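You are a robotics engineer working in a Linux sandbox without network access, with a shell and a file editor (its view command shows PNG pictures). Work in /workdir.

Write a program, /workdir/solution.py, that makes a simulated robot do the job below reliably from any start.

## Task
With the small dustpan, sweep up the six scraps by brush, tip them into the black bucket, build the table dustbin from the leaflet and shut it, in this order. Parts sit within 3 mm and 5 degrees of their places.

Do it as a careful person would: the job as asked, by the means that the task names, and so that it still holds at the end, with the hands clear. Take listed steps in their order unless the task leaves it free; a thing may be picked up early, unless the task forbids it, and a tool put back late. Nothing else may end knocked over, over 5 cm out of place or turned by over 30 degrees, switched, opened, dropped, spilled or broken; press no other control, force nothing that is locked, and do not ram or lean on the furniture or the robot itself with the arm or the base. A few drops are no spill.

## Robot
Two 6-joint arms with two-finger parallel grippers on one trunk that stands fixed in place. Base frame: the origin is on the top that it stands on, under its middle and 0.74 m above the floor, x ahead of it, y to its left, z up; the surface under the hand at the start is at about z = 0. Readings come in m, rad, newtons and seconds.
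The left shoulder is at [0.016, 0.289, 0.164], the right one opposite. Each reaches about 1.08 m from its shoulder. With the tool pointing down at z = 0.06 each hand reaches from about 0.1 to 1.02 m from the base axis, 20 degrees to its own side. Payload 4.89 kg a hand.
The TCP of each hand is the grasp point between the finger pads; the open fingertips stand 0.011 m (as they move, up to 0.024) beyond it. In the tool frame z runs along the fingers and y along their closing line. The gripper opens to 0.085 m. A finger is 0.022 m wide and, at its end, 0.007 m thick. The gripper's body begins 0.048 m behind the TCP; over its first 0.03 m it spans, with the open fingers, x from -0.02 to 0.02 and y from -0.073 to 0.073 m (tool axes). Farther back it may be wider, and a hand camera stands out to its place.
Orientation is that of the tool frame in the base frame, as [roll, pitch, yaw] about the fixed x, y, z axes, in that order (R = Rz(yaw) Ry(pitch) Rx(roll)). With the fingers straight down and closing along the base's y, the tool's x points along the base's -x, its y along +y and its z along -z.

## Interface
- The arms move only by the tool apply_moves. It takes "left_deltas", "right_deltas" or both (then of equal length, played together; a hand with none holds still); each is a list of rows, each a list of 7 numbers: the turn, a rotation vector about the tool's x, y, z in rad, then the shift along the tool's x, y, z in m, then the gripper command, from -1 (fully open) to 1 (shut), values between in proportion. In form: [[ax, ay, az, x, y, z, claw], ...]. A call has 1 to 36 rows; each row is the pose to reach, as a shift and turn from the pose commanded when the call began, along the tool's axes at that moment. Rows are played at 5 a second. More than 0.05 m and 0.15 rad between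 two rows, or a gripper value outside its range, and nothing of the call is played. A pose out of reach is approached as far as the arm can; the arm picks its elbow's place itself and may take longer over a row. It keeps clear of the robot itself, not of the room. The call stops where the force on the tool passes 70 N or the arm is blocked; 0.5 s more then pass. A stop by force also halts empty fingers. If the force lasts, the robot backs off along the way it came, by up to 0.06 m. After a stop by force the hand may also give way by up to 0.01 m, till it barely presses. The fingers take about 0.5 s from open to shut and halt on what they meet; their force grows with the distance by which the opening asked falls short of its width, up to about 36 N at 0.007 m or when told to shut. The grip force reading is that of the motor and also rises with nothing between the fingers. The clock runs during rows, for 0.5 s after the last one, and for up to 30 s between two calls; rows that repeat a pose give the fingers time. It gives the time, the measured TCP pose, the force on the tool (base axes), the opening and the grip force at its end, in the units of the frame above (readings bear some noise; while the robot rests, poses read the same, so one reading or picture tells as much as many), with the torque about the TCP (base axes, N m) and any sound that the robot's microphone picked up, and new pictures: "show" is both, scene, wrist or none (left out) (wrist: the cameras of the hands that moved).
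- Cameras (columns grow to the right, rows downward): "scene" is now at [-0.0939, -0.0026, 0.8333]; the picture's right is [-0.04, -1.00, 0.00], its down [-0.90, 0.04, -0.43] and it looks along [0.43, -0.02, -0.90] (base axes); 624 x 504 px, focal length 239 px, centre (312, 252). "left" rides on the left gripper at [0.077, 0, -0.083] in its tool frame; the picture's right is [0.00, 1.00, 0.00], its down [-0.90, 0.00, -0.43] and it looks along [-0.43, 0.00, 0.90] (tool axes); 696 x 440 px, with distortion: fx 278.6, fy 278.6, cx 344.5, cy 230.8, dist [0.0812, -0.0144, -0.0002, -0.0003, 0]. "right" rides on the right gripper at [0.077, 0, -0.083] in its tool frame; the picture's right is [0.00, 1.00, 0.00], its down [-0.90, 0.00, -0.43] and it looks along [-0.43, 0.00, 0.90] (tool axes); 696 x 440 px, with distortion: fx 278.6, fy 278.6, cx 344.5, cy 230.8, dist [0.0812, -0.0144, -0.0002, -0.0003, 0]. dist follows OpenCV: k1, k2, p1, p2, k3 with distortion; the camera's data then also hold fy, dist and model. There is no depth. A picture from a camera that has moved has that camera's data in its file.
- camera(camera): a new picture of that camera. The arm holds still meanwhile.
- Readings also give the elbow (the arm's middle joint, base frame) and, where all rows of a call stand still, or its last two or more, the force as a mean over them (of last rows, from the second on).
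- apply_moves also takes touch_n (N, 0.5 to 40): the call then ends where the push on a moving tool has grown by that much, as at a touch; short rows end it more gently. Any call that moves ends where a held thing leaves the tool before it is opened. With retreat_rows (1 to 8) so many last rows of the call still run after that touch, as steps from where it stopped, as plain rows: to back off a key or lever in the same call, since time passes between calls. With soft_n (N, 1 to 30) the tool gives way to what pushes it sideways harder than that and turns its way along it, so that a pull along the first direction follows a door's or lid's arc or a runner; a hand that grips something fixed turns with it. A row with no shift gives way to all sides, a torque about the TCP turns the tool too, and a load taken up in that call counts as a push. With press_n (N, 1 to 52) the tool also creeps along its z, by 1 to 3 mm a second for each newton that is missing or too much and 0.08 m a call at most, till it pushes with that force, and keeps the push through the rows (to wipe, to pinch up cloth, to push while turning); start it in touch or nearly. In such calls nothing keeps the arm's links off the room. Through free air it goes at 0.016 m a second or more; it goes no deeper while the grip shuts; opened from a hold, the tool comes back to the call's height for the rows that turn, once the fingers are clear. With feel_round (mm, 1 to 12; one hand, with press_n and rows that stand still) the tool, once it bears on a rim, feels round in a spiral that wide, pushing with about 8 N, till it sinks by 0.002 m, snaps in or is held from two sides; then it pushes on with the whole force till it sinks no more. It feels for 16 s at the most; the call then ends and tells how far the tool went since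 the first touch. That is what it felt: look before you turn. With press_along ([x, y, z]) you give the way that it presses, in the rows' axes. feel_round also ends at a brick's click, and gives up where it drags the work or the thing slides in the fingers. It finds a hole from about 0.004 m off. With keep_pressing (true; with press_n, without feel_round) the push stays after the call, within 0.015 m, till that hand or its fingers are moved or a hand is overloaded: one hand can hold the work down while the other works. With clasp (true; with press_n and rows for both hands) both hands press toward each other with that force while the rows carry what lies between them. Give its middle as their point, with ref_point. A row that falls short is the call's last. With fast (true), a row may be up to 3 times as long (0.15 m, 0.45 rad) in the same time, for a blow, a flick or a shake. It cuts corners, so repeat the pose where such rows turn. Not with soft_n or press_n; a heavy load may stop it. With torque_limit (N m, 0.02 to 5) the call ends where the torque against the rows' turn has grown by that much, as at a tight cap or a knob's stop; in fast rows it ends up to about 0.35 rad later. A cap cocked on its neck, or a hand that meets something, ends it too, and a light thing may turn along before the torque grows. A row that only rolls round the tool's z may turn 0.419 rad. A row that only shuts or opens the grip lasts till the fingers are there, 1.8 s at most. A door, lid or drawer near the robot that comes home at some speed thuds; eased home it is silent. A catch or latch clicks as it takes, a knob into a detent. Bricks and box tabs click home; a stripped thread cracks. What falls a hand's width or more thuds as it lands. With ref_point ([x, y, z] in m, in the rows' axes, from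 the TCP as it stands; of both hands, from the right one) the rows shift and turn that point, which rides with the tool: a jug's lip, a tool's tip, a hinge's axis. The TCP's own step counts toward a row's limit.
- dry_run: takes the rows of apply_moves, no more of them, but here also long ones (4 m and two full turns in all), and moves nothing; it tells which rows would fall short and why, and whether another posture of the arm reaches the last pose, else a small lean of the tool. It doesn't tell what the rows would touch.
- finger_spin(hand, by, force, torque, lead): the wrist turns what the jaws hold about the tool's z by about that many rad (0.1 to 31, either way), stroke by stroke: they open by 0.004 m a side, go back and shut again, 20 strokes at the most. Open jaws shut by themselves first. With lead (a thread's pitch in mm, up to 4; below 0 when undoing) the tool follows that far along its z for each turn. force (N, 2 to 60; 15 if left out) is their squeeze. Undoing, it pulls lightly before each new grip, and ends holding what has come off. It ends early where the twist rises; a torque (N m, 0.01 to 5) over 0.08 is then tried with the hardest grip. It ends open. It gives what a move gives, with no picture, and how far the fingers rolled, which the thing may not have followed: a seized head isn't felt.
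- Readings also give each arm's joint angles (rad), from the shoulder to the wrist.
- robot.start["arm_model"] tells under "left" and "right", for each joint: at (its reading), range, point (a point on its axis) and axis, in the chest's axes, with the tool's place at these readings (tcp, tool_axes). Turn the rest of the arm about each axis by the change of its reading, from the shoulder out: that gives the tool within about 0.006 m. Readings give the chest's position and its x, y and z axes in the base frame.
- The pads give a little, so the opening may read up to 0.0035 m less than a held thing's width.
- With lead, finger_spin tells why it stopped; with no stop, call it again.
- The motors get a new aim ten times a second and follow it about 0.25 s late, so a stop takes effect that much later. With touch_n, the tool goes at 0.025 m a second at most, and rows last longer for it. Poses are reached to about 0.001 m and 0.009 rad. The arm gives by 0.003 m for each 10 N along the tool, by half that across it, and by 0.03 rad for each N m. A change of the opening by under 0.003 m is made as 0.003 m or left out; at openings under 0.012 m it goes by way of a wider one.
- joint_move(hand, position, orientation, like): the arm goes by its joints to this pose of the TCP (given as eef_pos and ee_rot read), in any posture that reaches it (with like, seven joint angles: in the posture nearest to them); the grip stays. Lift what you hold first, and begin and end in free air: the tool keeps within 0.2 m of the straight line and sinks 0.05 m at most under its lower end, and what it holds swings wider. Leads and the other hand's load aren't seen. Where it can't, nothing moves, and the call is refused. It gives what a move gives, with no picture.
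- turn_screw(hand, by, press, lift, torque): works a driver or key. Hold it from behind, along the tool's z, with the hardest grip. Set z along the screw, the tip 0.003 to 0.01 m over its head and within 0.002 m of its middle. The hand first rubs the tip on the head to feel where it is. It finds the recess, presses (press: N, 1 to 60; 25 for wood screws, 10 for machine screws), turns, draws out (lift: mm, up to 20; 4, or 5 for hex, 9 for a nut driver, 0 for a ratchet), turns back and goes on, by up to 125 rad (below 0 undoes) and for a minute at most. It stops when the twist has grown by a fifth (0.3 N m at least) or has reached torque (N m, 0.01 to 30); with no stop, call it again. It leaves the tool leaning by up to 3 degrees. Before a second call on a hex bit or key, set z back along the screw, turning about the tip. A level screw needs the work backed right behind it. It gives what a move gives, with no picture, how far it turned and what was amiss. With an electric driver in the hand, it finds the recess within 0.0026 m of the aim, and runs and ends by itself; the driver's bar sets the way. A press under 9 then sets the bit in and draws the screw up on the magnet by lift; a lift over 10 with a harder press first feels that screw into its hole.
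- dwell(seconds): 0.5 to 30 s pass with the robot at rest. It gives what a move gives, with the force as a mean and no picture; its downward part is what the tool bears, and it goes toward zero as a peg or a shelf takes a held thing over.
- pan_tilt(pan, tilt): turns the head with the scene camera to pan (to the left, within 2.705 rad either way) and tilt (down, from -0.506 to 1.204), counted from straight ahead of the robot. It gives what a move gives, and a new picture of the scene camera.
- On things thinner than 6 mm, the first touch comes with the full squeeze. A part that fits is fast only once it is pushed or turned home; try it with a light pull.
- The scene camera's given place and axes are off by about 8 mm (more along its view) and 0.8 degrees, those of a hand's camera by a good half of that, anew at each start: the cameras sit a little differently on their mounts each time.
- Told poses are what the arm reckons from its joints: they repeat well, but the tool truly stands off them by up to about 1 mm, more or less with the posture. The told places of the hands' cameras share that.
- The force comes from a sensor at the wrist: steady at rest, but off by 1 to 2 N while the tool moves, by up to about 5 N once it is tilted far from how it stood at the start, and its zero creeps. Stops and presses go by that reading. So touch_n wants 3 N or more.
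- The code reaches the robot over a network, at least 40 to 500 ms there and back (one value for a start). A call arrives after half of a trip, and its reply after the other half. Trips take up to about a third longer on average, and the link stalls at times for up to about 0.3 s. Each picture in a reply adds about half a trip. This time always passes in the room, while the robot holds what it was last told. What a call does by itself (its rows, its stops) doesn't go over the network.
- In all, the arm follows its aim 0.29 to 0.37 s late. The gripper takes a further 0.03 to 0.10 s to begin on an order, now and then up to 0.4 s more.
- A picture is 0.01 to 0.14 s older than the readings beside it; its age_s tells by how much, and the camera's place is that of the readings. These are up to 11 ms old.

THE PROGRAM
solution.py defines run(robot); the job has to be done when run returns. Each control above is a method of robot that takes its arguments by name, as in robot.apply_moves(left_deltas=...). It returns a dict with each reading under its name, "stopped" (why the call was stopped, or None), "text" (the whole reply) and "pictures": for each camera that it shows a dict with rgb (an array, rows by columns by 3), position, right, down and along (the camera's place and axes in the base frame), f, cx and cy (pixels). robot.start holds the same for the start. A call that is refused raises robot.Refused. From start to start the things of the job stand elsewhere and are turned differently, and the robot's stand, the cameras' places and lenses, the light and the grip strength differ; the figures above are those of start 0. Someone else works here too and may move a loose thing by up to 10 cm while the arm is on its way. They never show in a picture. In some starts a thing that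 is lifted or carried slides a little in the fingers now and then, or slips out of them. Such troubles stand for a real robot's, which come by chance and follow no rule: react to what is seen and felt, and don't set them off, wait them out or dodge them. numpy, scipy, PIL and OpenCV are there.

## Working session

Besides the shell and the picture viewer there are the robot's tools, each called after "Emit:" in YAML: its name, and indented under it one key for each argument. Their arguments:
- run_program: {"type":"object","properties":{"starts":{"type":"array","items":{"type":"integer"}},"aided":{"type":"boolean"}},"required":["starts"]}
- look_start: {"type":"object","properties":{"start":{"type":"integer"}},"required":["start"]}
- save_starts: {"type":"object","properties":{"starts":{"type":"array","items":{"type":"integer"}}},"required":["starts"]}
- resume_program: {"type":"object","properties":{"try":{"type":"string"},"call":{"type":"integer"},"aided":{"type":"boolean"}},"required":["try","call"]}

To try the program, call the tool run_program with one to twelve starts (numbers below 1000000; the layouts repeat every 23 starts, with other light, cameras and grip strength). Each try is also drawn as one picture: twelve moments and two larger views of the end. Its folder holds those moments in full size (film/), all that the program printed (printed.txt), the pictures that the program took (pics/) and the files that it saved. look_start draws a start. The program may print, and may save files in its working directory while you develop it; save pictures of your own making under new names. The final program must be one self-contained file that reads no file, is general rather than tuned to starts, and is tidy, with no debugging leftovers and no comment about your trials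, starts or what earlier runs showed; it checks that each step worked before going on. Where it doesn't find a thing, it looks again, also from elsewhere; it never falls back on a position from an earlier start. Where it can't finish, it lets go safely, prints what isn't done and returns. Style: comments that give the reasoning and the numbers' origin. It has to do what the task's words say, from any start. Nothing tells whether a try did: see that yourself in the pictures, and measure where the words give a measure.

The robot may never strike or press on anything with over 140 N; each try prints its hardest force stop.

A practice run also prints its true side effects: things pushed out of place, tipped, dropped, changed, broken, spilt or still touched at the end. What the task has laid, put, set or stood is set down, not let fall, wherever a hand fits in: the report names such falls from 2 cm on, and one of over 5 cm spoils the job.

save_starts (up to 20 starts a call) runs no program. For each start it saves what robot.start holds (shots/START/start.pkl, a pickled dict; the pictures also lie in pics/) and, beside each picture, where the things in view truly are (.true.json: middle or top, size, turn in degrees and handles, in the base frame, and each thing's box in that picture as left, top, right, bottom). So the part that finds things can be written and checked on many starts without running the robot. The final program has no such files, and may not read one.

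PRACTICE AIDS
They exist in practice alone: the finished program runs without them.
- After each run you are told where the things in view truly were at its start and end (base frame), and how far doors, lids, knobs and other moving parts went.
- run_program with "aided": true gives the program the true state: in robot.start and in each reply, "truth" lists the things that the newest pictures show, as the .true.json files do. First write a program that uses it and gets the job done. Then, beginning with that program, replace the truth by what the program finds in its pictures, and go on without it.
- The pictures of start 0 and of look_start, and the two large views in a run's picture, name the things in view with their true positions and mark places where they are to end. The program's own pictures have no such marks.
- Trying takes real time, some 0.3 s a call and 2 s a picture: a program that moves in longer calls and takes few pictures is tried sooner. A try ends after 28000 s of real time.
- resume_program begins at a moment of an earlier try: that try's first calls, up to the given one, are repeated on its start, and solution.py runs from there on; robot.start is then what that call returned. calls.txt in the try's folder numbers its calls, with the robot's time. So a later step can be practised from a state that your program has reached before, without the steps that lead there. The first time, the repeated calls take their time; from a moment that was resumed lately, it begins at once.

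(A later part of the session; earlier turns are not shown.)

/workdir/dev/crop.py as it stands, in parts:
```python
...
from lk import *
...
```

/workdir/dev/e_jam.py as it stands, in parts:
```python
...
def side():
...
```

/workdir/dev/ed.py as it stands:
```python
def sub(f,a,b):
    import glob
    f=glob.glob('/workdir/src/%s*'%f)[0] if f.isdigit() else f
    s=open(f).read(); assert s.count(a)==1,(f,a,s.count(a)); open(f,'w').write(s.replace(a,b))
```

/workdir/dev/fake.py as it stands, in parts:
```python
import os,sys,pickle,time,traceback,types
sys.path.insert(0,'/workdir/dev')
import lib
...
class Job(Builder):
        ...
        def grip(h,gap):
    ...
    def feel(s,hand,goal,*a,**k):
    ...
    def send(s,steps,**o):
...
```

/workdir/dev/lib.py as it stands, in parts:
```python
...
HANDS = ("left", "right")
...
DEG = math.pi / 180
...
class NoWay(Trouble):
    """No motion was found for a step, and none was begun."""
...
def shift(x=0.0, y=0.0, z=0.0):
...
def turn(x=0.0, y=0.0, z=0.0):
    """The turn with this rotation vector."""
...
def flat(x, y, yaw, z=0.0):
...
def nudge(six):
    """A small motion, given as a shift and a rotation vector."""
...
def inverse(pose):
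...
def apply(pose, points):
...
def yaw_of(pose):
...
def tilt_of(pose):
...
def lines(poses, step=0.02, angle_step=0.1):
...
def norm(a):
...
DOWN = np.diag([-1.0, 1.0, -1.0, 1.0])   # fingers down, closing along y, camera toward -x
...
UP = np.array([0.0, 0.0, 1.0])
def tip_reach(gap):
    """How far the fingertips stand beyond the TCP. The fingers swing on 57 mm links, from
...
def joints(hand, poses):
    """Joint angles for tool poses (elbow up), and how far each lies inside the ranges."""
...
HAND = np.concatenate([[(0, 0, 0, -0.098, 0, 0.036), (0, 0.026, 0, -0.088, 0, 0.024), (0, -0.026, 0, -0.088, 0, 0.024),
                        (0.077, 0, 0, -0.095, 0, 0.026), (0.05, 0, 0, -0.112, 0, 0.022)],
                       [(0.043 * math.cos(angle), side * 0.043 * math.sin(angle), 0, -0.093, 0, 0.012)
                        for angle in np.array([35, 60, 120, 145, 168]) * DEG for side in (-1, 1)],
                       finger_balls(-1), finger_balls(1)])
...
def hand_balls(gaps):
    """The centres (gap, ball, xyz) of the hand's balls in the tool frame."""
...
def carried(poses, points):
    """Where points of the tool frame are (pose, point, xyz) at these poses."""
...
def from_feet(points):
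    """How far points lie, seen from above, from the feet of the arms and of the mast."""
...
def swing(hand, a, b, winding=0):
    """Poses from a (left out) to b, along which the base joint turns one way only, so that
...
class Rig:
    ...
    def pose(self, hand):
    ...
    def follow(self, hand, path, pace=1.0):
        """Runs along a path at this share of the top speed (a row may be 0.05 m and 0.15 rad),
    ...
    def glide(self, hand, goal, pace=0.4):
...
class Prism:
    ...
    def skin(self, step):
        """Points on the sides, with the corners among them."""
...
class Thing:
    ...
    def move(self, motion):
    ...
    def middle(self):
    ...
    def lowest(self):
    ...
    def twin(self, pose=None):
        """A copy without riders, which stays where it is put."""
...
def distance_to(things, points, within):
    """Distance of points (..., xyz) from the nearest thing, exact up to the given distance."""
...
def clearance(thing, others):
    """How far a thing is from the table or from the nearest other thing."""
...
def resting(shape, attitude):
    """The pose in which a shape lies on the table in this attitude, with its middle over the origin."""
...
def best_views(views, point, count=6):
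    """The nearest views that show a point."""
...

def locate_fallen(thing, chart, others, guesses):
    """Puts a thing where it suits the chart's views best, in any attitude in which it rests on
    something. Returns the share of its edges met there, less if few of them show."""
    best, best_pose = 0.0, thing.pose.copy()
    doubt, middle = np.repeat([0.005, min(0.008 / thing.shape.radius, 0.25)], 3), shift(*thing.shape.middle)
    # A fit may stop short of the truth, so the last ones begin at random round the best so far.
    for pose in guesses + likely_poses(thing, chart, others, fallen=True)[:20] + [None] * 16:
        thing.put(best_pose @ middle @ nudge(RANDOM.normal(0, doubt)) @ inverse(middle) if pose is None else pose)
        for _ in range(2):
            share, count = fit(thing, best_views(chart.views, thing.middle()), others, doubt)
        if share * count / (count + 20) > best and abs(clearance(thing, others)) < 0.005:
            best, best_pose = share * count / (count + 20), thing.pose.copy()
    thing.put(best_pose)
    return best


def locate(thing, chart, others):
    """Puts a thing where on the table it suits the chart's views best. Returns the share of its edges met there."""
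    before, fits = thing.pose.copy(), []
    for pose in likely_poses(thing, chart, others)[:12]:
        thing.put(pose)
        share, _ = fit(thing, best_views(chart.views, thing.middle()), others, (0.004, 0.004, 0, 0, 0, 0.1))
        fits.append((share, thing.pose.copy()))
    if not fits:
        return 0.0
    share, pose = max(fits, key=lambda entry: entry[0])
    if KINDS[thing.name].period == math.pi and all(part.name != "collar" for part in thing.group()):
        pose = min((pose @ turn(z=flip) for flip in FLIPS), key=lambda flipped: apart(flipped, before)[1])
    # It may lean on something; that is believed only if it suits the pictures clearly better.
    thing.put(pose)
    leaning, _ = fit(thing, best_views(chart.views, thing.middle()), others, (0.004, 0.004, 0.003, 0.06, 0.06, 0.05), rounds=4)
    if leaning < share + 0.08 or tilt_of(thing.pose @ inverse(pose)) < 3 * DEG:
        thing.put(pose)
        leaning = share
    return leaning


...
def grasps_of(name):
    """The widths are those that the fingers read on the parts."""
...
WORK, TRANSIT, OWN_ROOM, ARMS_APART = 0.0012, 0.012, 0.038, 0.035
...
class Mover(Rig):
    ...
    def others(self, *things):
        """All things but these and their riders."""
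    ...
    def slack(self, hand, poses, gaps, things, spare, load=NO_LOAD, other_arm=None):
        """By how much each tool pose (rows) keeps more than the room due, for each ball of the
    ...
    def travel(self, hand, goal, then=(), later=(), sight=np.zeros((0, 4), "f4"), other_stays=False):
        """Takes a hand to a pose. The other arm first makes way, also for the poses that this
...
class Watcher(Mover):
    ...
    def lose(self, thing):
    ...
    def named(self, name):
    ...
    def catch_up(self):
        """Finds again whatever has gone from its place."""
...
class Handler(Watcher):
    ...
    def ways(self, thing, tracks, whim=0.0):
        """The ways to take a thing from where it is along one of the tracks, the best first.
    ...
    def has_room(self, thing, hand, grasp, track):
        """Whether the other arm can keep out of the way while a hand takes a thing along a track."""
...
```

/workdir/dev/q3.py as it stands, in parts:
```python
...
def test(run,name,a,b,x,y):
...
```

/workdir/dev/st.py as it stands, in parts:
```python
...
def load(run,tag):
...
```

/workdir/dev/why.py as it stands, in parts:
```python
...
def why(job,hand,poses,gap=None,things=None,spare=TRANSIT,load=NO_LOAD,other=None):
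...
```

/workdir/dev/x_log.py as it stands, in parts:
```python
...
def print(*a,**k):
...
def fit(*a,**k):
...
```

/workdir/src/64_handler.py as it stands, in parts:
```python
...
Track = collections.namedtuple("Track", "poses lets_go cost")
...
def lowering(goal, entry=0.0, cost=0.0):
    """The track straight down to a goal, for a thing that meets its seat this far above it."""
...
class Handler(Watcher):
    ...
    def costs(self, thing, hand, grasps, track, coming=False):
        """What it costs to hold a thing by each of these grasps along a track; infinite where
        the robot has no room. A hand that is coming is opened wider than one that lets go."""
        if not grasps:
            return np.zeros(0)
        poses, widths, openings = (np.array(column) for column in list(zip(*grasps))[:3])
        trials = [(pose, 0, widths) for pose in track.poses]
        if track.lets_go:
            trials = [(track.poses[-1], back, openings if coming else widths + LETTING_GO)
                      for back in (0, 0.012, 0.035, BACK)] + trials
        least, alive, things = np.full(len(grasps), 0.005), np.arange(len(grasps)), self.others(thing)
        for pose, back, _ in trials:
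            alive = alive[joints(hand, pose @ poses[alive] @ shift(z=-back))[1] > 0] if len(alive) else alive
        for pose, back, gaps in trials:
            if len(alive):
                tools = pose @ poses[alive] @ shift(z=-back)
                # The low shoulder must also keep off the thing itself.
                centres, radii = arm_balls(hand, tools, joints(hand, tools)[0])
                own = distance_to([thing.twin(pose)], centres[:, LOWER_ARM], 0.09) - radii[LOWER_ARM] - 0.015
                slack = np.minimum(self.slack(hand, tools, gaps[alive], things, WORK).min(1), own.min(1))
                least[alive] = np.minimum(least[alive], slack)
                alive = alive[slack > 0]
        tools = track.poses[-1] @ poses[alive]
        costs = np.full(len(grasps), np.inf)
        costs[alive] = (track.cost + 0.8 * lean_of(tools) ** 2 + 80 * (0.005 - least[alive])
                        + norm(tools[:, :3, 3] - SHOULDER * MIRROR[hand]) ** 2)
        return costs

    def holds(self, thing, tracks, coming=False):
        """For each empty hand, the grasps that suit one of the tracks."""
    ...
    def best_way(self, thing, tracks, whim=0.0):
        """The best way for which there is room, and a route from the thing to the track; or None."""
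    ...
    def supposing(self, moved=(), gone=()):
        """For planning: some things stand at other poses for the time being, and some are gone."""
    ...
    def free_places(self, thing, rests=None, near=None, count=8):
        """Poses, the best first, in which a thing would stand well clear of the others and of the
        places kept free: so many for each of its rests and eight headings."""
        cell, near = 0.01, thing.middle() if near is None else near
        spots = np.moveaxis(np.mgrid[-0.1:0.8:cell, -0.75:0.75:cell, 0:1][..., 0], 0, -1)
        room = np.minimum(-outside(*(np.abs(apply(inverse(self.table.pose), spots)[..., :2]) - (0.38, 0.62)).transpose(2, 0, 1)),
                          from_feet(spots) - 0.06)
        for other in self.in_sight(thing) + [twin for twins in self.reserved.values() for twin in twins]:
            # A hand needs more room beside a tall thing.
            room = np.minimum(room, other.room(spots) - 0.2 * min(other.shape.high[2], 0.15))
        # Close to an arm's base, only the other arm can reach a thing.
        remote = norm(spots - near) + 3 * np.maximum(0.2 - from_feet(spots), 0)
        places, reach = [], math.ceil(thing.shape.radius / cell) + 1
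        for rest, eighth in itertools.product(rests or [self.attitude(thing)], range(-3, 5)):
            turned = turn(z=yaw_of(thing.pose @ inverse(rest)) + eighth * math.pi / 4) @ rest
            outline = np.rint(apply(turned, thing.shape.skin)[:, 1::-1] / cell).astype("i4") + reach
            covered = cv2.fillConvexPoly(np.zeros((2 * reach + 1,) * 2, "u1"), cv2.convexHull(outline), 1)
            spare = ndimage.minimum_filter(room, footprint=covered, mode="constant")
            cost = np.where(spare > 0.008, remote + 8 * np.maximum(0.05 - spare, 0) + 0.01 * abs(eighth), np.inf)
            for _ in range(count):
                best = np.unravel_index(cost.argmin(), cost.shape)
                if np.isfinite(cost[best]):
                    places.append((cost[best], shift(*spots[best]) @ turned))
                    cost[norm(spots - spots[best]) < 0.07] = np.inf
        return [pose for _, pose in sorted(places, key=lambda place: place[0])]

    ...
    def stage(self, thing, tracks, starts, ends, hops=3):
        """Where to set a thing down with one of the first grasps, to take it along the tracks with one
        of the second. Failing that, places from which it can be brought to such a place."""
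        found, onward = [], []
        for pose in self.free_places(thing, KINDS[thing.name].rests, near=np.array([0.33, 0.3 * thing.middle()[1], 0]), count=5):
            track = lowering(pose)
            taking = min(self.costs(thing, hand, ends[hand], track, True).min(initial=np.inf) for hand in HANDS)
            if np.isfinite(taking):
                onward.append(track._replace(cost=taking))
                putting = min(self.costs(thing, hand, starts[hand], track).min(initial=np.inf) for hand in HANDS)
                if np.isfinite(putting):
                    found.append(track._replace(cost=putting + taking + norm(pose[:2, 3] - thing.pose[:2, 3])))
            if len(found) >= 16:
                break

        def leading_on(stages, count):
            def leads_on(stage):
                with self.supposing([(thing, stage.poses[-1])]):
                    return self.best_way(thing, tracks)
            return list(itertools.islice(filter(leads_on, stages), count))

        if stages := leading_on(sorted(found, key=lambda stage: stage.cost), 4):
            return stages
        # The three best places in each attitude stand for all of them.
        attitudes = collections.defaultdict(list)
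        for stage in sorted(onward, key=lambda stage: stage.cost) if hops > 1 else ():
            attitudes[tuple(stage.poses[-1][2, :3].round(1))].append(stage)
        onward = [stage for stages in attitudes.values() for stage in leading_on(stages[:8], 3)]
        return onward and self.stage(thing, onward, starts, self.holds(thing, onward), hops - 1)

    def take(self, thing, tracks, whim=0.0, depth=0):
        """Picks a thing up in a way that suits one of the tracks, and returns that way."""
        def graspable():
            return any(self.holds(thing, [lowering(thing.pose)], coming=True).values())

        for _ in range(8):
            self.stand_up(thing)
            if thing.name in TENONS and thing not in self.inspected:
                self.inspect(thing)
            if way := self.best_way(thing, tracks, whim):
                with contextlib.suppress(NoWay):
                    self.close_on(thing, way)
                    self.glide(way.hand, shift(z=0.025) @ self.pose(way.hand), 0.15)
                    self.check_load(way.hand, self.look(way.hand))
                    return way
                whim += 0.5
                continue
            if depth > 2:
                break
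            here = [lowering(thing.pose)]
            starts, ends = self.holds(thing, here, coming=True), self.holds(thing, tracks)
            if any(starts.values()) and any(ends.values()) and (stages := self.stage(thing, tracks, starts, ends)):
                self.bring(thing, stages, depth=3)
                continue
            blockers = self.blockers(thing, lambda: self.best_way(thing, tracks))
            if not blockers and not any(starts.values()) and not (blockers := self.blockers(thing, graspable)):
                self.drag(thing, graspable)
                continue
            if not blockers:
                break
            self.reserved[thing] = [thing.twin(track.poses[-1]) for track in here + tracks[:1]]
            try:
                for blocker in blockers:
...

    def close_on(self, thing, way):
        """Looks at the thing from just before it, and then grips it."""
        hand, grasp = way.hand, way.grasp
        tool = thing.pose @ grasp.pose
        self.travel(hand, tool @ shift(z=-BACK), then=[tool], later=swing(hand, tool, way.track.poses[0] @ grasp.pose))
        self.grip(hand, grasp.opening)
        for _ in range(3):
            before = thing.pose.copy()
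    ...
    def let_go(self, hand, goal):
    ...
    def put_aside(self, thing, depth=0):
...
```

```bash
cd /workdir && cp -r src src_057 && cat > /tmp/e1.py <<'E'
import sys; sys.path.insert(0,'/workdir/dev')
from ed import sub
import re
# A
sub('54','''def locate_fallen(thing, chart, others, guesses):
    """Puts a thing where it suits the chart's views best, in any attitude in which it rests on
    something. Returns the share of its edges met there, less if few of them show."""''','''def merit(share, count):
    """The share of edge points met counts for less if few of them show."""
    return share * count / (count + 20)


def locate_fallen(thing, chart, others, guesses):
    """Puts a thing where it suits the chart's views best, in any attitude in which it rests on
    something. Returns the share of its edges met there."""''')
sub('54','''            share, count = fit(thing, best_views(chart.views, thing.middle()), others, doubt)
        if share * count / (count + 20) > best and abs(clearance(thing, others)) < 0.005:
            best, best_pose = share * count / (count + 20), thing.pose.copy()''','''            share = merit(*fit(thing, best_views(chart.views, thing.middle()), others, doubt))
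        if share > best and abs(clearance(thing, others)) < 0.005:
            best, best_pose = share, thing.pose.copy()''')
sub('54','''        share, _ = fit(thing, best_views(chart.views, thing.middle()), others, (0.004, 0.004, 0, 0, 0, 0.1))
''','''        share = merit(*fit(thing, best_views(chart.views, thing.middle()), others, (0.004, 0.004, 0, 0, 0, 0.1)))
''')
sub('54','''    leaning, _ = fit(thing, best_views(chart.views, thing.middle()), others, (0.004, 0.004, 0.003, 0.06, 0.06, 0.05), rounds=4)''','''    leaning = merit(*fit(thing, best_views(chart.views, thing.middle()), others, (0.004, 0.004, 0.003, 0.06, 0.06, 0.05), rounds=4))''')
# B
sub('64','''        # Close to an arm's base, only the other arm can reach a thing.
        remote = norm(spots - near) + 3 * np.maximum(0.2 - from_feet(spots), 0)''','''        # Close to an arm's base, only the other arm can reach a thing; a tall one also stops the low shoulder from swinging by.
        remote = norm(spots - near) + 3 * np.maximum(0.2 - from_feet(spots), 0)
        remote += 4 * np.maximum(0.24 - from_feet(spots), 0) * (thing.shape.high[2] > 0.1)''')
# C
sub('64','''        def leading_on(stages, count):
            def leads_on(stage):
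                with self.supposing([(thing, stage.poses[-1])]):
                    return self.best_way(thing, tracks)
            return list(itertools.islice(filter(leads_on, stages), count))

        if stages := leading_on(sorted(found, key=lambda stage: stage.cost), 4):
            return stages''','''        def leads_on(stage):
            with self.supposing([(thing, stage.poses[-1])]):
                return self.best_way(thing, tracks)

        found.sort(key=lambda stage: stage.cost)
        if stages := list(itertools.islice((stage for stage in found if self.best_way(thing, [stage]) and leads_on(stage)), 4)):
            return stages''')
sub('64','''for stage in leading_on(stages[:8], 3)]''','''for stage in itertools.islice(filter(leads_on, stages[:8]), 3)]''')
# continuity
sub('64','''        for pose, back, _ in trials:
            alive = alive[joints(hand, pose @ poses[alive] @ shift(z=-back))[1] > 0] if len(alive) else alive
''','''        angles, reserves = zip(*(joints(hand, pose @ poses @ shift(z=-back)) for pose, back, _ in trials))
        # The last joint must not have to go round the other way between two poses.
        alive = alive[(np.min(reserves, 0) > 0) & (np.abs(np.diff(angles, axis=0)).max((0, 2), initial=0) < 4)]
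''')
s=open('/workdir/src/64_handler.py').read()
a=s.index("            blockers = self.blockers(thing, lambda: self.best_way(thing, tracks))"); b=s.index("    def close_on(")
s=s[:a]+'''            if not self.clear_round(thing, lambda: self.best_way(thing, tracks), tracks[:1], depth):
                if any(starts.values()) and thing not in self.dropped:
                    break
                if any(starts.values()) or not self.clear_round(thing, graspable, [], depth):
                    self.drag(thing, lambda: self.best_way(thing, tracks) or not any(starts.values()) and graspable())
        raise NoWay(f"no hand can take the {thing.name} as it is needed")

    def clear_round(self, thing, test, tracks, depth):
        """Puts aside what has to go for a test to succeed, but not beside the thing or the ends
        of the tracks. Returns whether there was anything."""
        blockers = self.blockers(thing, test)
        self.reserved[thing] = [thing.twin()] + [thing.twin(track.poses[-1]) for track in tracks]
        try:
            for blocker in blockers:
                self.put_aside(blocker, depth + 1)
        finally:
            del self.reserved[thing]
        return bool(blockers)

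    def risings(self, thing):
        """Tracks that tip a thing from its side onto its foot. The foot's edge skims the table, which
        bears the weight if the pinch yields. Best is if that edge stays, as the middle goes 0.1 m back."""
        heading, parts = math.atan2(*thing.pose[1::-1, 2]), np.linspace(0.15, 1, 7)
        swing_up, attitude = apply(turn(z=heading), (0, -tilt_of(thing.pose), 0)), shift(*-thing.pose[:3, 3]) @ thing.pose
        stages, tracks = [resting(thing.shape, nudge([0, 0, 0, *part * swing_up]) @ attitude) for part in parts], []
        for x, y, yaw in itertools.product((-0.1, -0.03, 0.05), (0, -0.08, 0.08), (0, -0.7, 0.7, -1.4, 1.4)):
            way = apply(turn(z=heading), (x, y, 0))
            poses = np.array([flat(*(thing.middle() + part * way)[:2], part * yaw, 0.003) @ stage for part, stage in zip(parts, stages)])
            points = carried(poses, thing.shape.skin[::5])
            if min(distance_to(self.others(thing), points, 0.02).min(), from_feet(points).min()) > 0.004:
                tracks.append(Track(poses, True, 3 * math.hypot(x + 0.1, y) + 0.3 * abs(yaw)))
        return tracks

    def stand_up(self, thing, depth=0):
        """Finds whatever is missing, and sets the shell or the bucket upright if it lies on its side."""
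        def rising():
            return self.best_way(thing, self.risings(thing), 0.3)

        for _ in range(6):
            self.catch_up()
            if thing.name not in ("shell", "bucket") or tilt_of(thing.pose) < 45 * DEG:
                return
            self.toppled.add(thing)
            if way := rising():
                hand, before = way.hand, thing.pose.copy()
                self.close_on(thing, way, way.track.poses @ way.grasp.pose)
                poses = flat(*(thing.pose @ inverse(before))[:2, 3], yaw_of(thing.pose @ inverse(before))) @ way.track.poses
                self.follow(hand, lines([self.pose(hand), *poses @ inverse(self.hold[hand])]), 0.3)
                self.feel(hand, shift(z=-0.012) @ self.pose(hand), 0.002)
                self.let_go(hand, shift(z=-0.003) @ poses[-1])
                self.lose(thing)
            elif depth > 1 or not self.clear_round(thing, rising, [], depth):
                self.drag(thing, rising)
        raise NoWay(f"the {thing.name} stays on its side")

    def drag(self, thing, test):
        """Where no grasp has room, the shut fingertips take a thing 0.1 m away from what is near it; if they can,
        to where a test succeeds. They bear on a large thing's top, and push a small one, which would tip over."""
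        things, points, small, options = self.others(thing), thing.points(), thing.shape.radius < 0.05, []
        for heading in np.arange(0, 360, 20) * DEG if thing.lowest() < 0.02 else ():
            steps = np.array([shift(*apply(turn(z=heading), (length, 0, 0))) for length in np.linspace(0, 0.1, 11)])
            room = np.minimum(distance_to(things, carried(steps, points), 0.06), from_feet(carried(steps, points))).min(1)
            if room.min() > min(room[0], 0.005) - 0.002:
                with self.supposing([(thing, steps[-1] @ thing.pose)]):
                    options.append((0.4 * norm(thing.middle()[:2] - (0.35, 0)) - room[-1] - bool(test()), heading, steps))
        # The fingertips' broad side faces the heading, unless there is no room for that.
        attitudes = np.array([turn(z=toward) @ turn(y=lean) @ turn(z=spin - toward) @ DOWN for lean, spin, toward in itertools.product(
            np.array([10, 25, 40, 50]) * DEG, np.array([90, -90, 60, -60, 120, -120, 0, 180]) * DEG, np.arange(0, 360, 30) * DEG)])
        attitudes = attitudes @ shift(z=-tip_reach(0))
        attitudes[:, 2, 3] -= (carried(attitudes, hand_balls(0)[0])[..., 2] - HAND[:, 5]).min(1)
        for (_, heading, steps), hand in itertools.product(sorted(options, key=lambda option: option[0]), HANDS):
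            ahead = apply(turn(z=heading), (1, 0, 0))
            if small:
                place = (thing.middle() + (((points - thing.middle()) @ ahead).min() - 0.016) * ahead) * (1, 1, 0) + 0.002 * UP
            else:
                place = points[np.argmax(points[:, 2] - 0.5 * norm(points[:, :2] - thing.middle()[:2]))]
            tools = shift(*place) @ turn(z=heading) @ attitudes
            for step, back, near in [(steps[0], 0.04, self.things), (steps[0], 0, self.things)] + [(step, 0, things) for step in steps[2::2]]:
                if len(tools):
                    tools = tools[self.slack(hand, shift(z=0.005) @ step @ tools @ shift(z=-back), 0, near, WORK).min(1) > 0]
            for tool in () if self.load[hand] else tools[::1 + len(tools) // 3]:
                with contextlib.suppress(NoWay):
                    self.grip(hand, 0)
                    self.travel(hand, shift(z=0.005) @ tool @ shift(z=-0.04), then=steps @ tool)
                    self.lose(thing)
                    if not small:
                        self.glide(hand, shift(z=0.005) @ tool, 0.2)
                        self.feel(hand, shift(z=-0.008) @ tool, force=3)
                        self.send({hand: inverse(tool) @ steps @ tool}, press_n=4, press_along=(-tool[2, :3]).tolist())
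                    elif not self.feel(hand, tool):
                        self.feel(hand, steps[-1] @ tool, force=6)
                    self.glide(hand, shift(z=0.005) @ self.pose(hand) @ shift(z=-0.04))
                    return thing.move(steps[-1])
        raise NoWay(f"no hand can get at the {thing.name}")

'''+s[b:]
s=s.replace('''    def close_on(self, thing, way):
        """Looks at the thing from just before it, and then grips it."""''','''    def close_on(self, thing, way, then=()):
        """Looks at the thing from just before it, and then grips it. The other arm makes way for the poses that come then.""" ''').replace('come then.""" ','come then."""')
s=s.replace("then=[tool], later=swing(","then=[tool, *then], later=swing(")
s=s.replace('''        for _ in range(8):
            self.stand_up(thing)
''','''        for _ in range(8):
            self.stand_up(thing, depth)
''')
open('/workdir/src/64_handler.py','w').write(s)
E
python3 /tmp/e1.py && python3 build.py dev/x_log.py && cd dev && export OMP_NUM_THREADS=1 && cat > q2.py <<'E'
from st import *
from why import *
import time,sys
j,name,a,k=load('057_start15','361_take')
thing,tracks=a[0],a[1]
st=j.holds(thing,[lowering(thing.pose)],True); en=j.holds(thing,tracks)
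t=time.time(); S=j.stage(thing,tracks,st,en); print([s.poses[-1][:2,3] for s in S or []],time.time()-t)
for run,tag in (('057_start14','742_take'),('057_start14','887_take'),('057_start17','408_drag')):
    j,name,a,k=load(run,tag)
    thing=j.named('bucket'); print(run,'axis',thing.pose[:3,2].round(2),thing.middle().round(3))
    t=time.time(); R=j.risings(thing); print('risings',len(R),time.time()-t)
    w=j.best_way(thing,R); print(w and (w.hand,w.cost,w.track.cost),time.time()-t)
    if not w: print([b.name for b in j.blockers(thing,lambda:j.best_way(thing,j.risings(thing)))],time.time()-t)
E
python3 q2.py; sed -n 1,200p fake.py | head -90
```

```text
2813 lines
[array([0.32, 0.08]), array([0.32, 0.08]), array([0.25, 0.01]), array([2.60000000e-01, 3.35656882e-18])] 38.47557878494263
057_start14 axis [0.92 0.38 0.03] [0.268 0.423 0.045]
risings 35 0.026528358459472656
('left', np.float64(1.7555029441457175), 0.44999999999999996) 0.7485568523406982
057_start14 axis [0.92 0.39 0.04] [0.305 0.328 0.047]
risings 26 0.029526472091674805
('left', np.float64(2.068322102320024), 0.8700000000000001) 0.5717449188232422
057_start17 axis [0.78 0.53 0.34] [0.363 0.355 0.06 ]
risings 1 0.03545641899108887
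None 0.0774080753326416
['shell'] 16.01718759536743
import os,sys,pickle,time,traceback,types
sys.path.insert(0,'/workdir/dev')
import lib
from lib import *
from sv import world
from why import why
class Refused(Exception): pass
class Robot:
    Refused=Refused
    def __init__(s,n):
        s.start=pickle.load(open(f'/workdir/shots/{n}/start.pkl','rb')); s.r={k:v for k,v in s.start.items() if k!='pictures'}; s.width={h:0 for h in HANDS}; s.calls=0; s.rows=0
    def dry_run(s,**o): return dict(text='')
    def apply_moves(s,**o):
        s.calls+=1; r=dict(s.r,stopped=None,heard='snap' if o.get('press_n',0)>=10 else None)
        for h in HANDS:
            R=o.get(h+'_deltas')
            if not R: continue
            assert 1<=len(R)<=36; R=np.array(R); s.rows+=len(R)
            P=np.array([nudge(np.r_[x[3:6],x[:3]]) for x in R]); Q=np.concatenate([[np.eye(4)],P]); D=inverse(Q[:-1])@Q[1:]
            if norm(D[:,:3,3]).max()>0.05 or norm(rotvec(D)).max()>0.15: raise Refused('row too long')
            p=shift(*r[h+'_eef_pos']); p[:3,:3]=Rotation.from_euler('xyz',r[h+'_ee_rot']).as_matrix(); s.path=(h,p@Q); p=p@P[-1]
            r[h+'_eef_pos']=p[:3,3]; r[h+'_ee_rot']=Rotation.from_matrix(p[:3,:3]).as_euler('xyz'); r[h+'_finger_gap']=max((1-R[-1,6])/2*FULL_GAP,s.width[h])
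        s.r=r; return r
class Job(Builder):
    def __init__(s,robot,n): super().__init__(robot); s.n=n; s.pics=0; s.picks=[]; s.true=np.array(pickle.load(open(f'/workdir/dev/cal/s{n}.pkl','rb'))); s.strokes=0
    def look(s,hand): s.pics+=1; return types.SimpleNamespace(fingers=[Thing('f',None,s.pose(hand))],camera=np.eye(4))
    def take_stock(s,chart):
        s.things=world(s.n); s.table=s.named('table'); s.named('collar').riders=[s.named('lid')]
        if s.n==4: s.named('pan').put(flat(0.135,-0.635,165*DEG+math.pi)@shift(0,-0.0855))
    def follow_up(s,*a,**k): return True
    def inspect(s,t): s.look_at(t.middle(),0.17,3,(35,50)); s.inspected.append(t)
    def find(s,t): s.missing.remove(t)
    def litter(s,*a): return list(s.true)
    def pan_is_empty(s): return True
    def close_on(s,t,w):
        s.robot.width[w.hand]=0; g=s.grip
        def grip(h,gap):
            if gap==0: s.robot.width[h]=w.grasp.width
            return g(h,gap)
        s.grip=grip
        try: super().close_on(t,w)
        finally: del s.grip
        s.picks.append(f'{t.name}:{w.hand[0]}{round(lean_of(s.pose(w.hand))/DEG)}/{round(lean_of(w.track.poses[-1]@w.grasp.pose)/DEG)}')
    def stage(s,thing,tracks,starts,ends,*a):
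        r=super().stage(thing,tracks,starts,ends,*a)
        if os.environ.get('DBG'): print('  stage',thing.name,thing.middle().round(2),{h:(len(starts[h]),len(ends[h])) for h in HANDS},'->',[(round(float(t.cost),1),t.poses[-1][:2,3].round(2).tolist()) for t in r])
        return r
    def blockers(s,thing,test):
        r=super().blockers(thing,test)
        if os.environ.get('DBG'): print('  blockers',thing.name,[t.name for t in r])
        return r
    def feel(s,hand,goal,*a,**k):
        f=sys._getframe(2)
        if f.f_code.co_name=='put' and np.allclose(goal,f.f_locals['tools'][-2]): super().feel(hand,shift(z=0.004)@goal,*a,**k); return True
        return super().feel(hand,goal,*a,**k)
    def let_go(s,h,g): s.robot.width[h]=0; super().let_go(h,g)
    def send(s,steps,**o):
        st=super().send(steps,**o); h,P=s.robot.path
        if len(steps)==1 and apart(P[0],P[-1])[0]>0.001:
            Q=lines(P,0.015); ts=[t for t in s.others(s.load[h]) if t.name!='scrap']; f=sys._getframe(1); fs=[]
            while f: fs.append(f.f_code.co_name); f=f.f_back
            if 'run_legs' in fs:
                S=s.slack(h,Q,s.gap(h),ts,0,s.load_points(h),s.balls(OTHER[h])[0])
                if S[:,:-9].min()<-0.006 or S[:,-9:].min()<-0.012: print('  HIT',h,fs[3:7],why(s,h,Q,s.gap(h),ts,0,s.load_points(h),s.balls(OTHER[h])[0])[:150])
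        if s.load[h] and s.load[h].name=='brush' and len(s.true):
            B=P@s.hold[h]
            if B[:,2,3].max()<0.008 and apart(B[0],B[-1])[0]>0.02:
                B=lines(B,0.003); sg=np.sign((B[-1,:3,3]-B[0,:3,3])@B[len(B)//2,:3,1]); s.strokes+=1
                rows=np.array([(b[0,3],b[1,3],yaw_of(b)+(sg<0)*math.pi) for b in B])
                s.true=np.c_[brushed(s.true[None,:,:2],rows[None])[0],np.zeros(len(s.true))]
                L=apply(inverse(s.named('pan').pose),s.true); s.true=s.true[~((L[:,1]>0.01)&(np.abs(L[:,0])<0.055))]
        return st
import os
_steps=lib.steps_of
def steps_of(job):
    S=list(_steps(job).items()); part=os.environ.get('PART','')
    return dict(S[:2] if part=='s' else S[:1]+[('x',lambda:setattr(job,'things',job.others(*job.scraps())))]+S[2:] if part=='b' else S)
lib.steps_of=steps_of
_p=print
lib.print=lambda t:_p(t.split(' Not done')[0])
lib.traced=lambda *a:([],[])
lib.mount_error=lambda v:np.eye(4); lib.Chart=lambda *a:None
lib.fit=lambda t,*a,**k:(1-abs(tilt_of(t.pose))*(t.name=='lid'),100)
if __name__=='__main__':
  for n in map(int,sys.argv[1:]):
    t0=time.time(); r=Robot(n); J=[]; lib.Builder=lambda robot:(J.append(Job(robot,n)),J[0])[1]
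    print(f'--- {n}',flush=True)
    try: lib.run(r)
    except Exception: traceback.print_exc(limit=-3,file=sys.stdout)
    j=J[0]; pickle.dump([(t.name,t.pose) for t in j.things],open(f'/workdir/dev/out/e{n}.pkl','wb')); p=j.named('plinth').pose
```

```bash
cd /workdir && cat > /tmp/e2.py <<'E'
import sys; sys.path.insert(0,'/workdir/dev')
from ed import sub
sub('64','''        here = lowering(thing.pose)
        for way in self.ways(thing, tracks, whim)[:8]:
            _, hand, grasp, track = way
            if self.has_room(''','''        here, tried = lowering(thing.pose), []
        for way in self.ways(thing, tracks, whim):
            _, hand, grasp, track = way
            tried.append(hand)
            if tried.count(hand) <= 6 and self.has_room(''')
E
python3 /tmp/e2.py; python3 build.py dev/x_log.py; grep -E "PRINT|STOPPED|fallen| drag " runs/057_start22/log.txt | cut -c1-190 | uniq | head -20; ls runs/057_start22/*.pkl | xargs -n1 basename | tr '\n' ' '; cat src/80_build.py
```

```text
2814 lines
[ 104   221]     STOPPED stopped: INJECTED hook left the tool
[ 104   221]    PRINT Trouble: the right hand stopped: INJECTED hook left the tool.
[ 219   428]  STOPPED stopped in row 3 (right hand): the held thing left the tool; the commanded pose is now the measured one
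[ 219   428] PRINT Trouble: the right hand stopped in row 3 (right hand): the held thing left the tool; the commanded pose is now the measured one.
[ 235   450]   fallen brush pic 49 0.63 (436.1 -190.2 -0.5 y169 t2.0)  | true-mid [-1. -1. 17.] y-10.0 t0 7s
[ 636  1176]   STOPPED stopped in row 17 (left hand): the held thing left the tool; the commanded pose is now the measured one
[ 636  1176]  PRINT Trouble: the left hand stopped in row 17 (left hand): the held thing left the tool; the commanded pose is now the measured one.
[ 653  1203]   fallen roll pic 124 0.5 (179.4 126.5 0.9 y-32 t8.1)  | true-mid [-1. -0. -1.] y-31.0 t0 8s
[ 703  1292]   STOPPED stopped: INJECTED pod left the tool
[ 703  1292]  PRINT Trouble: the right hand stopped: INJECTED pod left the tool.
[ 721  1321]   fallen pod pic 138 0.6 (469.5 -91.6 12.7 y45 t85.4)  | true-mid [0. 1. 0.] y61.0 t90 6s
[ 721  1321]  PRINT Trouble: no hand can take the pod as it is needed.
[ 721  1321] PRINT Trouble: no hand can take the pod as it is needed.
[ 721  1321]  PRINT Trouble: no hand can take the pod as it is needed.
[ 721  1321] PRINT Trouble: no hand can take the pod as it is needed.
[ 721  1321] PRINT Stopped: no hand can take the pod as it is needed
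at104_put.pkl at214_travel.pkl at219_travel.pkl at260_travel.pkl at413_travel.pkl at515_travel.pkl at636_travel.pkl at703_travel.pkl at721_take.pkl looks.pkl snap1.pkl snap2.pkl snap3.pkl snap4.pkl # ---------------------------------------------------------------------------------------
# Building, in the order of the leaflet. Seats are poses in the plinth's frame, whose -y is
# the bin's front; the heights are those at which the parts come to rest.
# ---------------------------------------------------------------------------------------

FLOOR, LEDGE, SHELL_TOP, COLLAR_FOOT, CLIP_FOOT = 0.012, 0.046, 0.150, 0.140, 0.145
UNCLICKED = 0.001      # how much higher a part rests before it has clicked
COLLAR_TOP = COLLAR_FOOT + 0.03
# A part that is down in its seat is held to 3 mm by the seat's walls (bucket and hoop, once the collar
# is on), and one that is not stands out by 8 mm or more. Pictures tell its place to some 2 mm.
SEAT_PLAY = 0.005
# The spots on which the two hands press for each click. A part clicks only under a straight
# push, and the clips sit outside the bin's foot, so that the other hand must hold it down.
PRESS = {"shell": [[(side * 0.0635, 0, SHELL_TOP + UNCLICKED) for side in (-1, 1)],
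                   [(0, side * 0.0535, SHELL_TOP + UNCLICKED) for side in (-1, 1)]],
         "collar": [[(side * 0.0595, 0, COLLAR_TOP + UNCLICKED) for side in (-1, 1)]],
         "hook": [[(-0.081, 0, CLIP_FOOT + 0.023), (0.0595, 0, COLLAR_TOP)]],
         "comb": [[(0.081, 0, CLIP_FOOT + 0.023), (-0.0595, 0, COLLAR_TOP)]],
         "label": [[(side * 0.003, -0.074, CLIP_FOOT + 0.023), (side * 0.0595, 0.005, COLLAR_TOP)] for side in (-1, 1)]}
PUSHES = (5, 10, 15, 20, 25, 30)      # N a hand; the task gives 6 to 30 N for push fits


def finished_bin(site):
    """The outside of the finished bin, with its lid open, at this pose of the plinth."""
    collar, lid = Thing("collar", COLLAR, site @ shift(z=COLLAR_FOOT)), open_lid()
    lid.move(collar.pose)
    return [Thing("shell", SHELL, site @ shift(z=FLOOR)), collar, lid] + [
        Thing(name, KINDS[name].shape, site @ shift(z=CLIP_FOOT) @ frame) for name, frame in TENONS.items()]


def lid_strokes(site):
    """Tool paths on which the front edge of the shut fingertips leads the lid down, 95 mm from
    its hinge. They begin behind the open lid and end on the shut one."""
    hinge = site @ shift(z=COLLAR_FOOT) @ HINGE
    spots = [apply(turn(x=-angle), (0, -0.095, 0.001)) + (0, 0.011, 0) for angle in np.linspace(108, 0, 19) * DEG]
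    return [np.array([hinge @ shift(*spot) @ turn(y=lean) @ turn(z=side * math.pi / 2) @ DOWN @ shift(z=-tip_reach(0)) for spot in spots])
            for lean in np.array([0, -15, 15]) * DEG for side in (-1, 1)]


class Builder(Sweeper):
    """Builds the bin and shuts it."""

    def __init__(self, robot):
        super().__init__(robot)
        self.clicked = []

    def press_poses(self, name, site, things):
        """Poses in which the shut fingertips of both hands bear on a part's spots, or None. The hands
        lean apart by the same angle, so that their pushes cancel but for the downward part. To keep off
        the lid they may lean a little askew; the table's friction takes the twist of that."""
        best = (np.inf, None)
        for spots, order, lean, skew in itertools.product(PRESS[name], (1, -1), np.array([12, 18, 25]) * DEG, (0, -0.2, 0.2)):
            spots, options = apply(site, spots)[::order], []
            for hand, spot, away in zip(HANDS, spots, spots - spots[::-1]):
                leaning = flat(*spot[:2], math.atan2(away[1], away[0]) + skew, spot[2]) @ turn(y=lean) @ DOWN
                poses = np.array([leaning @ turn(z=roll) @ shift(z=-tip_reach(0)) for roll in np.arange(4) * math.pi / 2])
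                free = np.min([self.slack(hand, poses @ shift(z=-back), 0, things, WORK).min(1) for back in (0.008, 0.04)], 0) > 0
                # Shut, the fingertips are 22 by 14 mm; they bear best with their long side across the lean.
                options.append([(0.3 * (i % 2 == 0) + 0.05 * abs(joints(hand, poses)[0][i, 5]), poses[i], figure(hand, poses[i:i + 1], 0)[0])
                                for i in np.flatnonzero(free)])
            for left, right in itertools.product(*options):
                gap = ball_gaps(left[2], right[2])
                cost = left[0] + right[0] + 2 * lean + 5 * abs(skew) + 20 * max(0.07 - gap, 0)
                if gap > ARMS_APART + 0.003 and cost < best[0]:
                    best = (cost, {"left": left[1], "right": right[1]})
        return best[1]

    def lid_stroke(self, site, things):
        """A hand and its path for shutting the lid, or None."""
        for path, hand in itertools.product(lid_strokes(site), HANDS):
            poses = np.concatenate([[shift(z=0.04) @ path[0]], path[:-1], [shift(z=0.05) @ path[-1]]])
            if self.slack(hand, poses, 0, [thing for thing in things if thing.name != "lid"], WORK).min() > 0:
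                return hand, path
        return None

    def choose_site(self):
        """A pose for the plinth at which both hands can work on the bin, and the loose things that
        lie too near it. Best is the middle of the table, with the bin's front toward the robot."""
        plinth = self.named("plinth")
        outline = np.mgrid[-0.065:0.066:0.01, -0.055:0.056:0.01, 0:1].T.reshape(-1, 3)
        sites = [(-0.8, plinth.pose @ turn(z=flip)) for flip in FLIPS] + [
            (0, flat(x, y, yaw * DEG)) for x in np.arange(0.2, 0.39, 0.02) for y in np.arange(-0.12, 0.13, 0.02) for yaw in (-90, -70, -110)]
        ranked = []
        for cost, site in sites:
            # The parts that go on after the shell must still be within reach beside it.
            near = [thing for thing in self.in_sight(plinth) if thing.room(apply(site, outline)).min()
                    < (0.05 if thing.name in TENONS else 0.008 if thing.name in ("roll", "pod", "lid") else 0.025)]
            near = [thing for thing in near if thing.name != "lid"]
            # The shoulders swing 0.22 m round the arms' columns, at the height of the bin.
            between = all(norm(site[:2, 3] - (SHOULDER * MIRROR[hand])[:2]) > 0.35 for hand in HANDS)
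            if between and all(thing.loose for thing in near):
                cost += 4 * norm(site[:2, 3] - (0.29, 0)) + 0.8 * wrap(yaw_of(site) + math.pi / 2) ** 2
                ranked.append((cost + sum(0.6 + 3 * thing.shape.radius for thing in near), site, near))
        for _, site, near in sorted(ranked, key=lambda entry: entry[0])[:60]:
            fixed = [thing for thing in self.things if not thing.loose and thing.name != "lid"]
            whole = finished_bin(site)
            if self.lid_stroke(site, fixed + whole) and all(
                    self.press_poses(name, site, fixed + (whole[:1] if name == "shell" else whole)) for name in PRESS):
                return site, near
        raise NoWay("there is no place at which both hands can build the bin")

    def lay_plinth(self):
        self.catch_up()
        plinth = self.named("plinth")
        site, near = self.choose_site()
        self.reserved["bin"] = [Thing("site", Shape([Prism(200, 180, 0, 150)]), site)]
        for thing in near:
            self.put_aside(thing)
        if not same_place("plinth", plinth.pose, site, 0.005, 0.1):
            self.bring(plinth, [lowering(site @ turn(z=flip)) for flip in FLIPS])
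        plinth.pose = min((plinth.pose @ turn(z=flip) for flip in FLIPS), key=lambda pose: apart(pose, site)[1])
        plinth.loose = False

    def seat(self, thing, seats, entry, shorts=(0,), guide=None):
        """Puts a part on the bin, at any of its seats, and sees that it lies there. It meets its seat
        at the entry height; where the fingers have no room it is let go one of the shorts above it."""
        plinth = self.named("plinth")

        def tracks():
            return [lowering(plinth.pose @ shift(z=short) @ seat, entry - short, 100 * short) for seat in seats for short in shorts]

        def once(whim):
            self.stand_up(thing)
            if self.named("bucket") in self.toppled:      # it may have spilled the scraps
                self.sweep()
            # A part that slipped out just over its seat may have dropped into it. After the bucket's long fall that won't do.
            for seat in seats if thing.name != "bucket" else ():
                if same_place(thing.name, thing.pose, plinth.pose @ seat, SEAT_PLAY, 5 * DEG) and self.sits(thing, seat):
                    return
            planned = tracks()
            way = self.take(thing, planned, whim)
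            chosen, self.heard = [track is way.track for track in planned].index(True), ""
            self.put(way.hand, tracks()[chosen], plinth, guide and self.named(guide))
            if not self.sits(thing, seats[chosen // len(shorts)], way.hand):
                raise Trouble(f"the {thing.name} does not sit in its place")

        if thing.loose:
            self.heard = ""
            self.persist(once, 6)
            plinth.riders.append(thing)
            thing.loose = False

    def sits(self, thing, seat, hand=None):
        """Whether a part lies in its seat, as seen from three sides; the first may be that
        of the hand which let it go. The same pictures fix the bin's pose anew."""
        plinth, tilt = self.named("plinth"), min(0.004 / thing.shape.radius, 0.15)
        thing.put(plinth.pose @ seat)
        views = [self.look(hand)] if hand else []
        views += self.look_at(thing.middle(), 0.2, 3 - len(views))
        self.missing = [other for other in self.missing if other not in (thing, plinth)]
        if not self.follow_up(plinth, views, ON_TABLE):
            self.lose(plinth)
        fits = []
        for doubt in ((0.002, 0.002, 0, 0, 0, tilt / 2), (0.004, 0.004, 0.004, tilt, tilt, tilt)):
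            thing.put(plinth.pose @ seat)
            fits.append((fit(thing, views, self.in_sight(), doubt)[0], thing.pose.copy()))
        # That it lies askew is believed only if that suits the pictures clearly better.
        share, pose = fits[int(fits[1][0] > fits[0][0] + 0.15)]
        thing.put(pose)
        if share < THERE:
            self.lose(thing)
        if thing in self.missing or not same_place(thing.name, thing.pose, plinth.pose @ seat, SEAT_PLAY, 5 * DEG):
            return False
        if thing.name in PRESS:      # these have no play, so their seat is known better than a picture tells
            thing.put(plinth.pose @ seat)
        return True

    def press(self, name):
        """Presses on a part's spots with both hands, harder step by step, until it clicks."""
        poses = self.press_poses(name, self.named("plinth").pose, self.things)
        if not poses:
            raise NoWay(f"the hands have no room to press the {name}")
        first, second = RANDOM.permutation(HANDS)
        for hand in (first, second):
            self.grip(hand, 0)
            self.travel(hand, poses[hand] @ shift(z=-0.04), then=[poses[hand]], other_stays=hand == second)
        for hand in HANDS:
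            self.feel(hand, poses[hand] @ shift(z=-0.005), force=3)
        try:
            for push in PUSHES:
                self.send({hand: np.tile(np.eye(4), (8, 1, 1)) for hand in HANDS}, press_n=push)
                if "snap" in self.heard:
                    break
        finally:
            # Both let go together, or the one that stayed might tip the bin.
            self.send({hand: np.array([shift(z=-back) for back in (0.004, 0.012, 0.025, 0.045)]) for hand in HANDS})

    def click(self, thing):
        def once(_):
            if "snap" not in self.heard:
                self.press(thing.name)
            if "snap" not in self.heard:
                self.follow_up(self.named("plinth"), self.look_at(thing.middle(), 0.25), ON_TABLE)
                raise Trouble(f"the {thing.name} does not click")
        if thing in self.clicked:
            return
        self.persist(once, 3)
        self.clicked.append(thing)
        thing.move(shift(z=-UNCLICKED))
        if "pop" in self.heard and thing.name != "shell":
            # A joint below has come apart; a push on the collar shuts both that there are.
            self.heard = ""
            self.press("collar")

    def lay_rolls(self):
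        # The right pocket is filled first, with the roll that lies farther right, or with the one that is in it already.
        rolls = sorted((thing for thing in self.things if thing.name == "roll"), key=lambda roll: (roll.loose, roll.middle()[1]))
        places = sorted((-POCKET * MM, POCKET * MM), key=lambda x: apply(self.named("plinth").pose, (x, 0, 0))[1])
        for roll, x in zip(rolls, places):
            self.seat(roll, [flat(x, 0, flip, FLOOR + 0.0125) @ turn(y=rolled) @ shift(z=-0.0125)
                             for flip in FLIPS for rolled in np.array([0, -30, 30]) * DEG], 0.01, (0, 0.004))

    def lay_pod(self):
        self.seat(self.named("pod"), [flat(0, 0, yaw, FLOOR) for yaw in np.arange(0, 360, 30) * DEG], 0.01)

    def fit_shell(self):
        self.seat(self.named("shell"), [flat(0, 0, flip, FLOOR + UNCLICKED) for flip in FLIPS], 0.01)
        self.click(self.named("shell"))

    def hang_bucket(self):
        self.seat(self.named("bucket"), [flat(0, 0, flip, LEDGE) for flip in FLIPS], SHELL_TOP - LEDGE)

    def lay_hoop(self):
        # The inner finger would meet the bucket's rim, 2 mm below the hoop's top, before the hoop is down.
        self.seat(self.named("hoop"), [flat(0, 0, flip, SHELL_TOP) for flip in FLIPS], 0.01, (0.0075, 0.0085), guide="bucket")

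    def fit_collar(self):
        self.seat(self.named("collar"), [shift(z=COLLAR_FOOT + UNCLICKED)], 0.021, guide="hoop")
        self.click(self.named("collar"))

    def fit_clip(self, name):
        self.seat(self.named(name), [shift(z=CLIP_FOOT + UNCLICKED) @ TENONS[name]], 0.015, (0.0015, 0.004))
        self.click(self.named(name))

    def shut_lid(self, whim):
        plinth, lid = self.named("plinth"), self.named("lid")
        if not self.follow_up(plinth, self.look_at(lid.pose[:3, 3], 0.28), ON_TABLE):
            self.find(plinth)
        stroke = self.lid_stroke(plinth.pose, self.things)
        if not stroke:
            raise NoWay("no hand has room to shut the lid")
        hand, path = stroke
        self.grip(hand, 0)
        self.travel(hand, shift(z=0.04) @ path[0], then=path)
        self.feel(hand, path[0])
        self.play(hand, lines(path[:-1], 0.005), touch_n=10)
        self.feel(hand, shift(z=-0.003) @ path[-1], 0.002, 4 + 8 * whim)
        self.glide(hand, shift(z=0.06) @ self.pose(hand))
        # Of all its angles, the lid is taken to stand at the one that suits the pictures best.
        hinge = self.named("collar").pose @ HINGE
        lid.put(hinge)
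        views, fits = self.look_at(lid.middle(), 0.25, 2, (50,)), []
        for angle in np.arange(0, 100, 8) * DEG:
            lid.put(hinge @ turn(x=-angle))
            fits.append((fit(lid, views, self.in_sight(), (0.001, 0.001, 0.001, 0.05, 0, 0), hinge)[0], lid.pose.copy()))
        lid.put(max(fits, key=lambda entry: entry[0])[1])
        if apart(lid.pose, hinge)[1] > 4 * DEG:
            raise Trouble("the lid still stands open")
```

```bash
cd /workdir/dev;  export OMP_NUM_THREADS=1 && cat > q4.py <<'E'
from st import *
from why import *
import time
j,name,a,k=load('057_start22','721_take')
print([(t.name, *t.middle()[:2].round(2).tolist()) for t in j.things])
thing,tracks=a[0],a[1]; print(thing.pose.round(3))
st=j.holds(thing,[lowering(thing.pose)],True); en=j.holds(thing,tracks)
print({h:len(v) for h,v in st.items()},{h:len(v) for h,v in en.items()})
for h in HANDS: print(h,sorted({(round(float((thing.pose@g.pose)[:3,2]@thing.pose[:3,2]),2)) for g in st[h]}))
t=time.time(); print(len(j.stage(thing,tracks,st,en) or []),time.time()-t)
print([b.name for b in j.blockers(thing, lambda: j.best_way(thing, tracks))])
for h in HANDS:
  for g in grasps_of('pod'):
    tool=thing.pose@g.pose
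    if tool[2,2]<-0.4 and abs(tool[2,1])<0.2 and g.pose[2,2]<-0.4 and g.opening-g.width>0.01:
        print(h,'z',tool[:3,2].round(2),'x',tool[:3,0].round(1),tool[:3,3].round(3), why(j,h,np.array([tool@shift(z=-b) for b in (0,0.035,0.07)]+[shift(z=0.025)@tool]),g.opening,j.others(thing),WORK))
E
python3 q4.py | head -50; python3 crop.py 057_start22 60 135,470,-92,13 136,470,-92,13 137,470,-92,13 138,470,-92,13
```

```text
[('table', 0.32, 0.15), ('leaflet', 0.62, 0.11), ('shell', 0.22, 0.32), ('bucket', 0.25, -0.08), ('hoop', 0.41, 0.23), ('plinth', 0.28, 0.09), ('collar', 0.55, 0.48), ('lid', 0.6, 0.42), ('pan', 0.04, -0.23), ('brush', 0.44, -0.19), ('roll', 0.28, 0.05), ('roll', 0.27, 0.13), ('pod', 0.48, -0.1), ('comb', 0.41, 0.11), ('hook', 0.37, -0.09), ('label', 0.05, 0.2)]
[[ 0.501  0.06   0.863  0.47 ]
 [ 0.827  0.26  -0.498 -0.092]
 [-0.254  0.964  0.081  0.013]
 [ 0.     0.     0.     1.   ]]
{'left': 28, 'right': 32} {'left': 36, 'right': 36}
left [-0.26, -0.0, 0.26, 0.5, 0.71]
right [-0.26, -0.0, 0.26, 0.5]
0 39.896939277648926
[]
left z [-0.73  0.38 -0.57] x [ 0.5 -0.3 -0.8] [ 0.498 -0.107  0.026] n=4 0:arm31/leaflet-61 1:arm34/table-55 2:arm41/table-67 3:arm34/table-47
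left z [-0.73  0.38 -0.57] x [-0.5  0.3  0.8] [ 0.498 -0.107  0.026] n=4 0:arm31/leaflet-61 1:arm34/table-55 2:arm41/table-67 3:arm34/table-47
left z [-0.59  0.27 -0.76] x [ 0.6 -0.4 -0.6] [ 0.495 -0.105  0.03 ] n=4 0:arm35/leaflet-40 1:hand31/leaflet-26 2:arm34/table-34 3:hand32/leaflet-17
left z [-0.59  0.27 -0.76] x [-0.6  0.4  0.6] [ 0.495 -0.105  0.03 ] n=4 0:arm35/leaflet-40 1:hand61/leaflet-26 2:arm34/table-34 3:hand62/leaflet-17
left z [-0.41  0.15 -0.9 ] x [ 0.8 -0.5 -0.4] [ 0.491 -0.102  0.034] n=4 0:arm34/leaflet-21 1:hand7/leaflet-11 2:hand32/leaflet-11 3:joints/6-10
left z [-0.41  0.15 -0.9 ] x [-0.8  0.5  0.4] [ 0.491 -0.102  0.034] n=4 0:arm34/leaflet-21 1:hand10/leaflet-11 2:hand62/leaflet-11 3:arm40/leaflet-5
right z [-0.73  0.38 -0.57] x [ 0.5 -0.3 -0.8] [ 0.498 -0.107  0.026] n=4 0:hand38/leaflet-24 1:arm41/table-42 2:arm41/table-67 3:hand38/leaflet-24
right z [-0.73  0.38 -0.57] x [-0.5  0.3  0.8] [ 0.498 -0.107  0.026] n=4 0:hand56/leaflet-24 1:arm41/table-42 2:arm41/table-67 3:hand56/leaflet-24
right z [-0.59  0.27 -0.76] x [ 0.6 -0.4 -0.6] [ 0.495 -0.105  0.03 ] n=4 0:hand32/leaflet-25 1:hand31/leaflet-26 2:hand37/leaflet-23 3:hand32/leaflet-17
right z [-0.59  0.27 -0.76] x [-0.6  0.4  0.6] [ 0.495 -0.105  0.03 ] n=4 0:hand62/leaflet-25 1:hand61/leaflet-26 2:hand55/leaflet-23 3:hand62/leaflet-17
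right z [-0.41  0.15 -0.9 ] x [ 0.8 -0.5 -0.4] [ 0.491 -0.102  0.034] n=4 0:hand7/leaflet-9 1:hand7/leaflet-11 2:hand32/leaflet-11 3:arm40/leaflet-5
right z [-0.41  0.15 -0.9 ] x [-0.8  0.5  0.4] [ 0.491 -0.102  0.034] n=4 0:hand10/leaflet-9 1:hand10/leaflet-11 2:hand62/leaflet-11 3:arm40/leaflet-5
```

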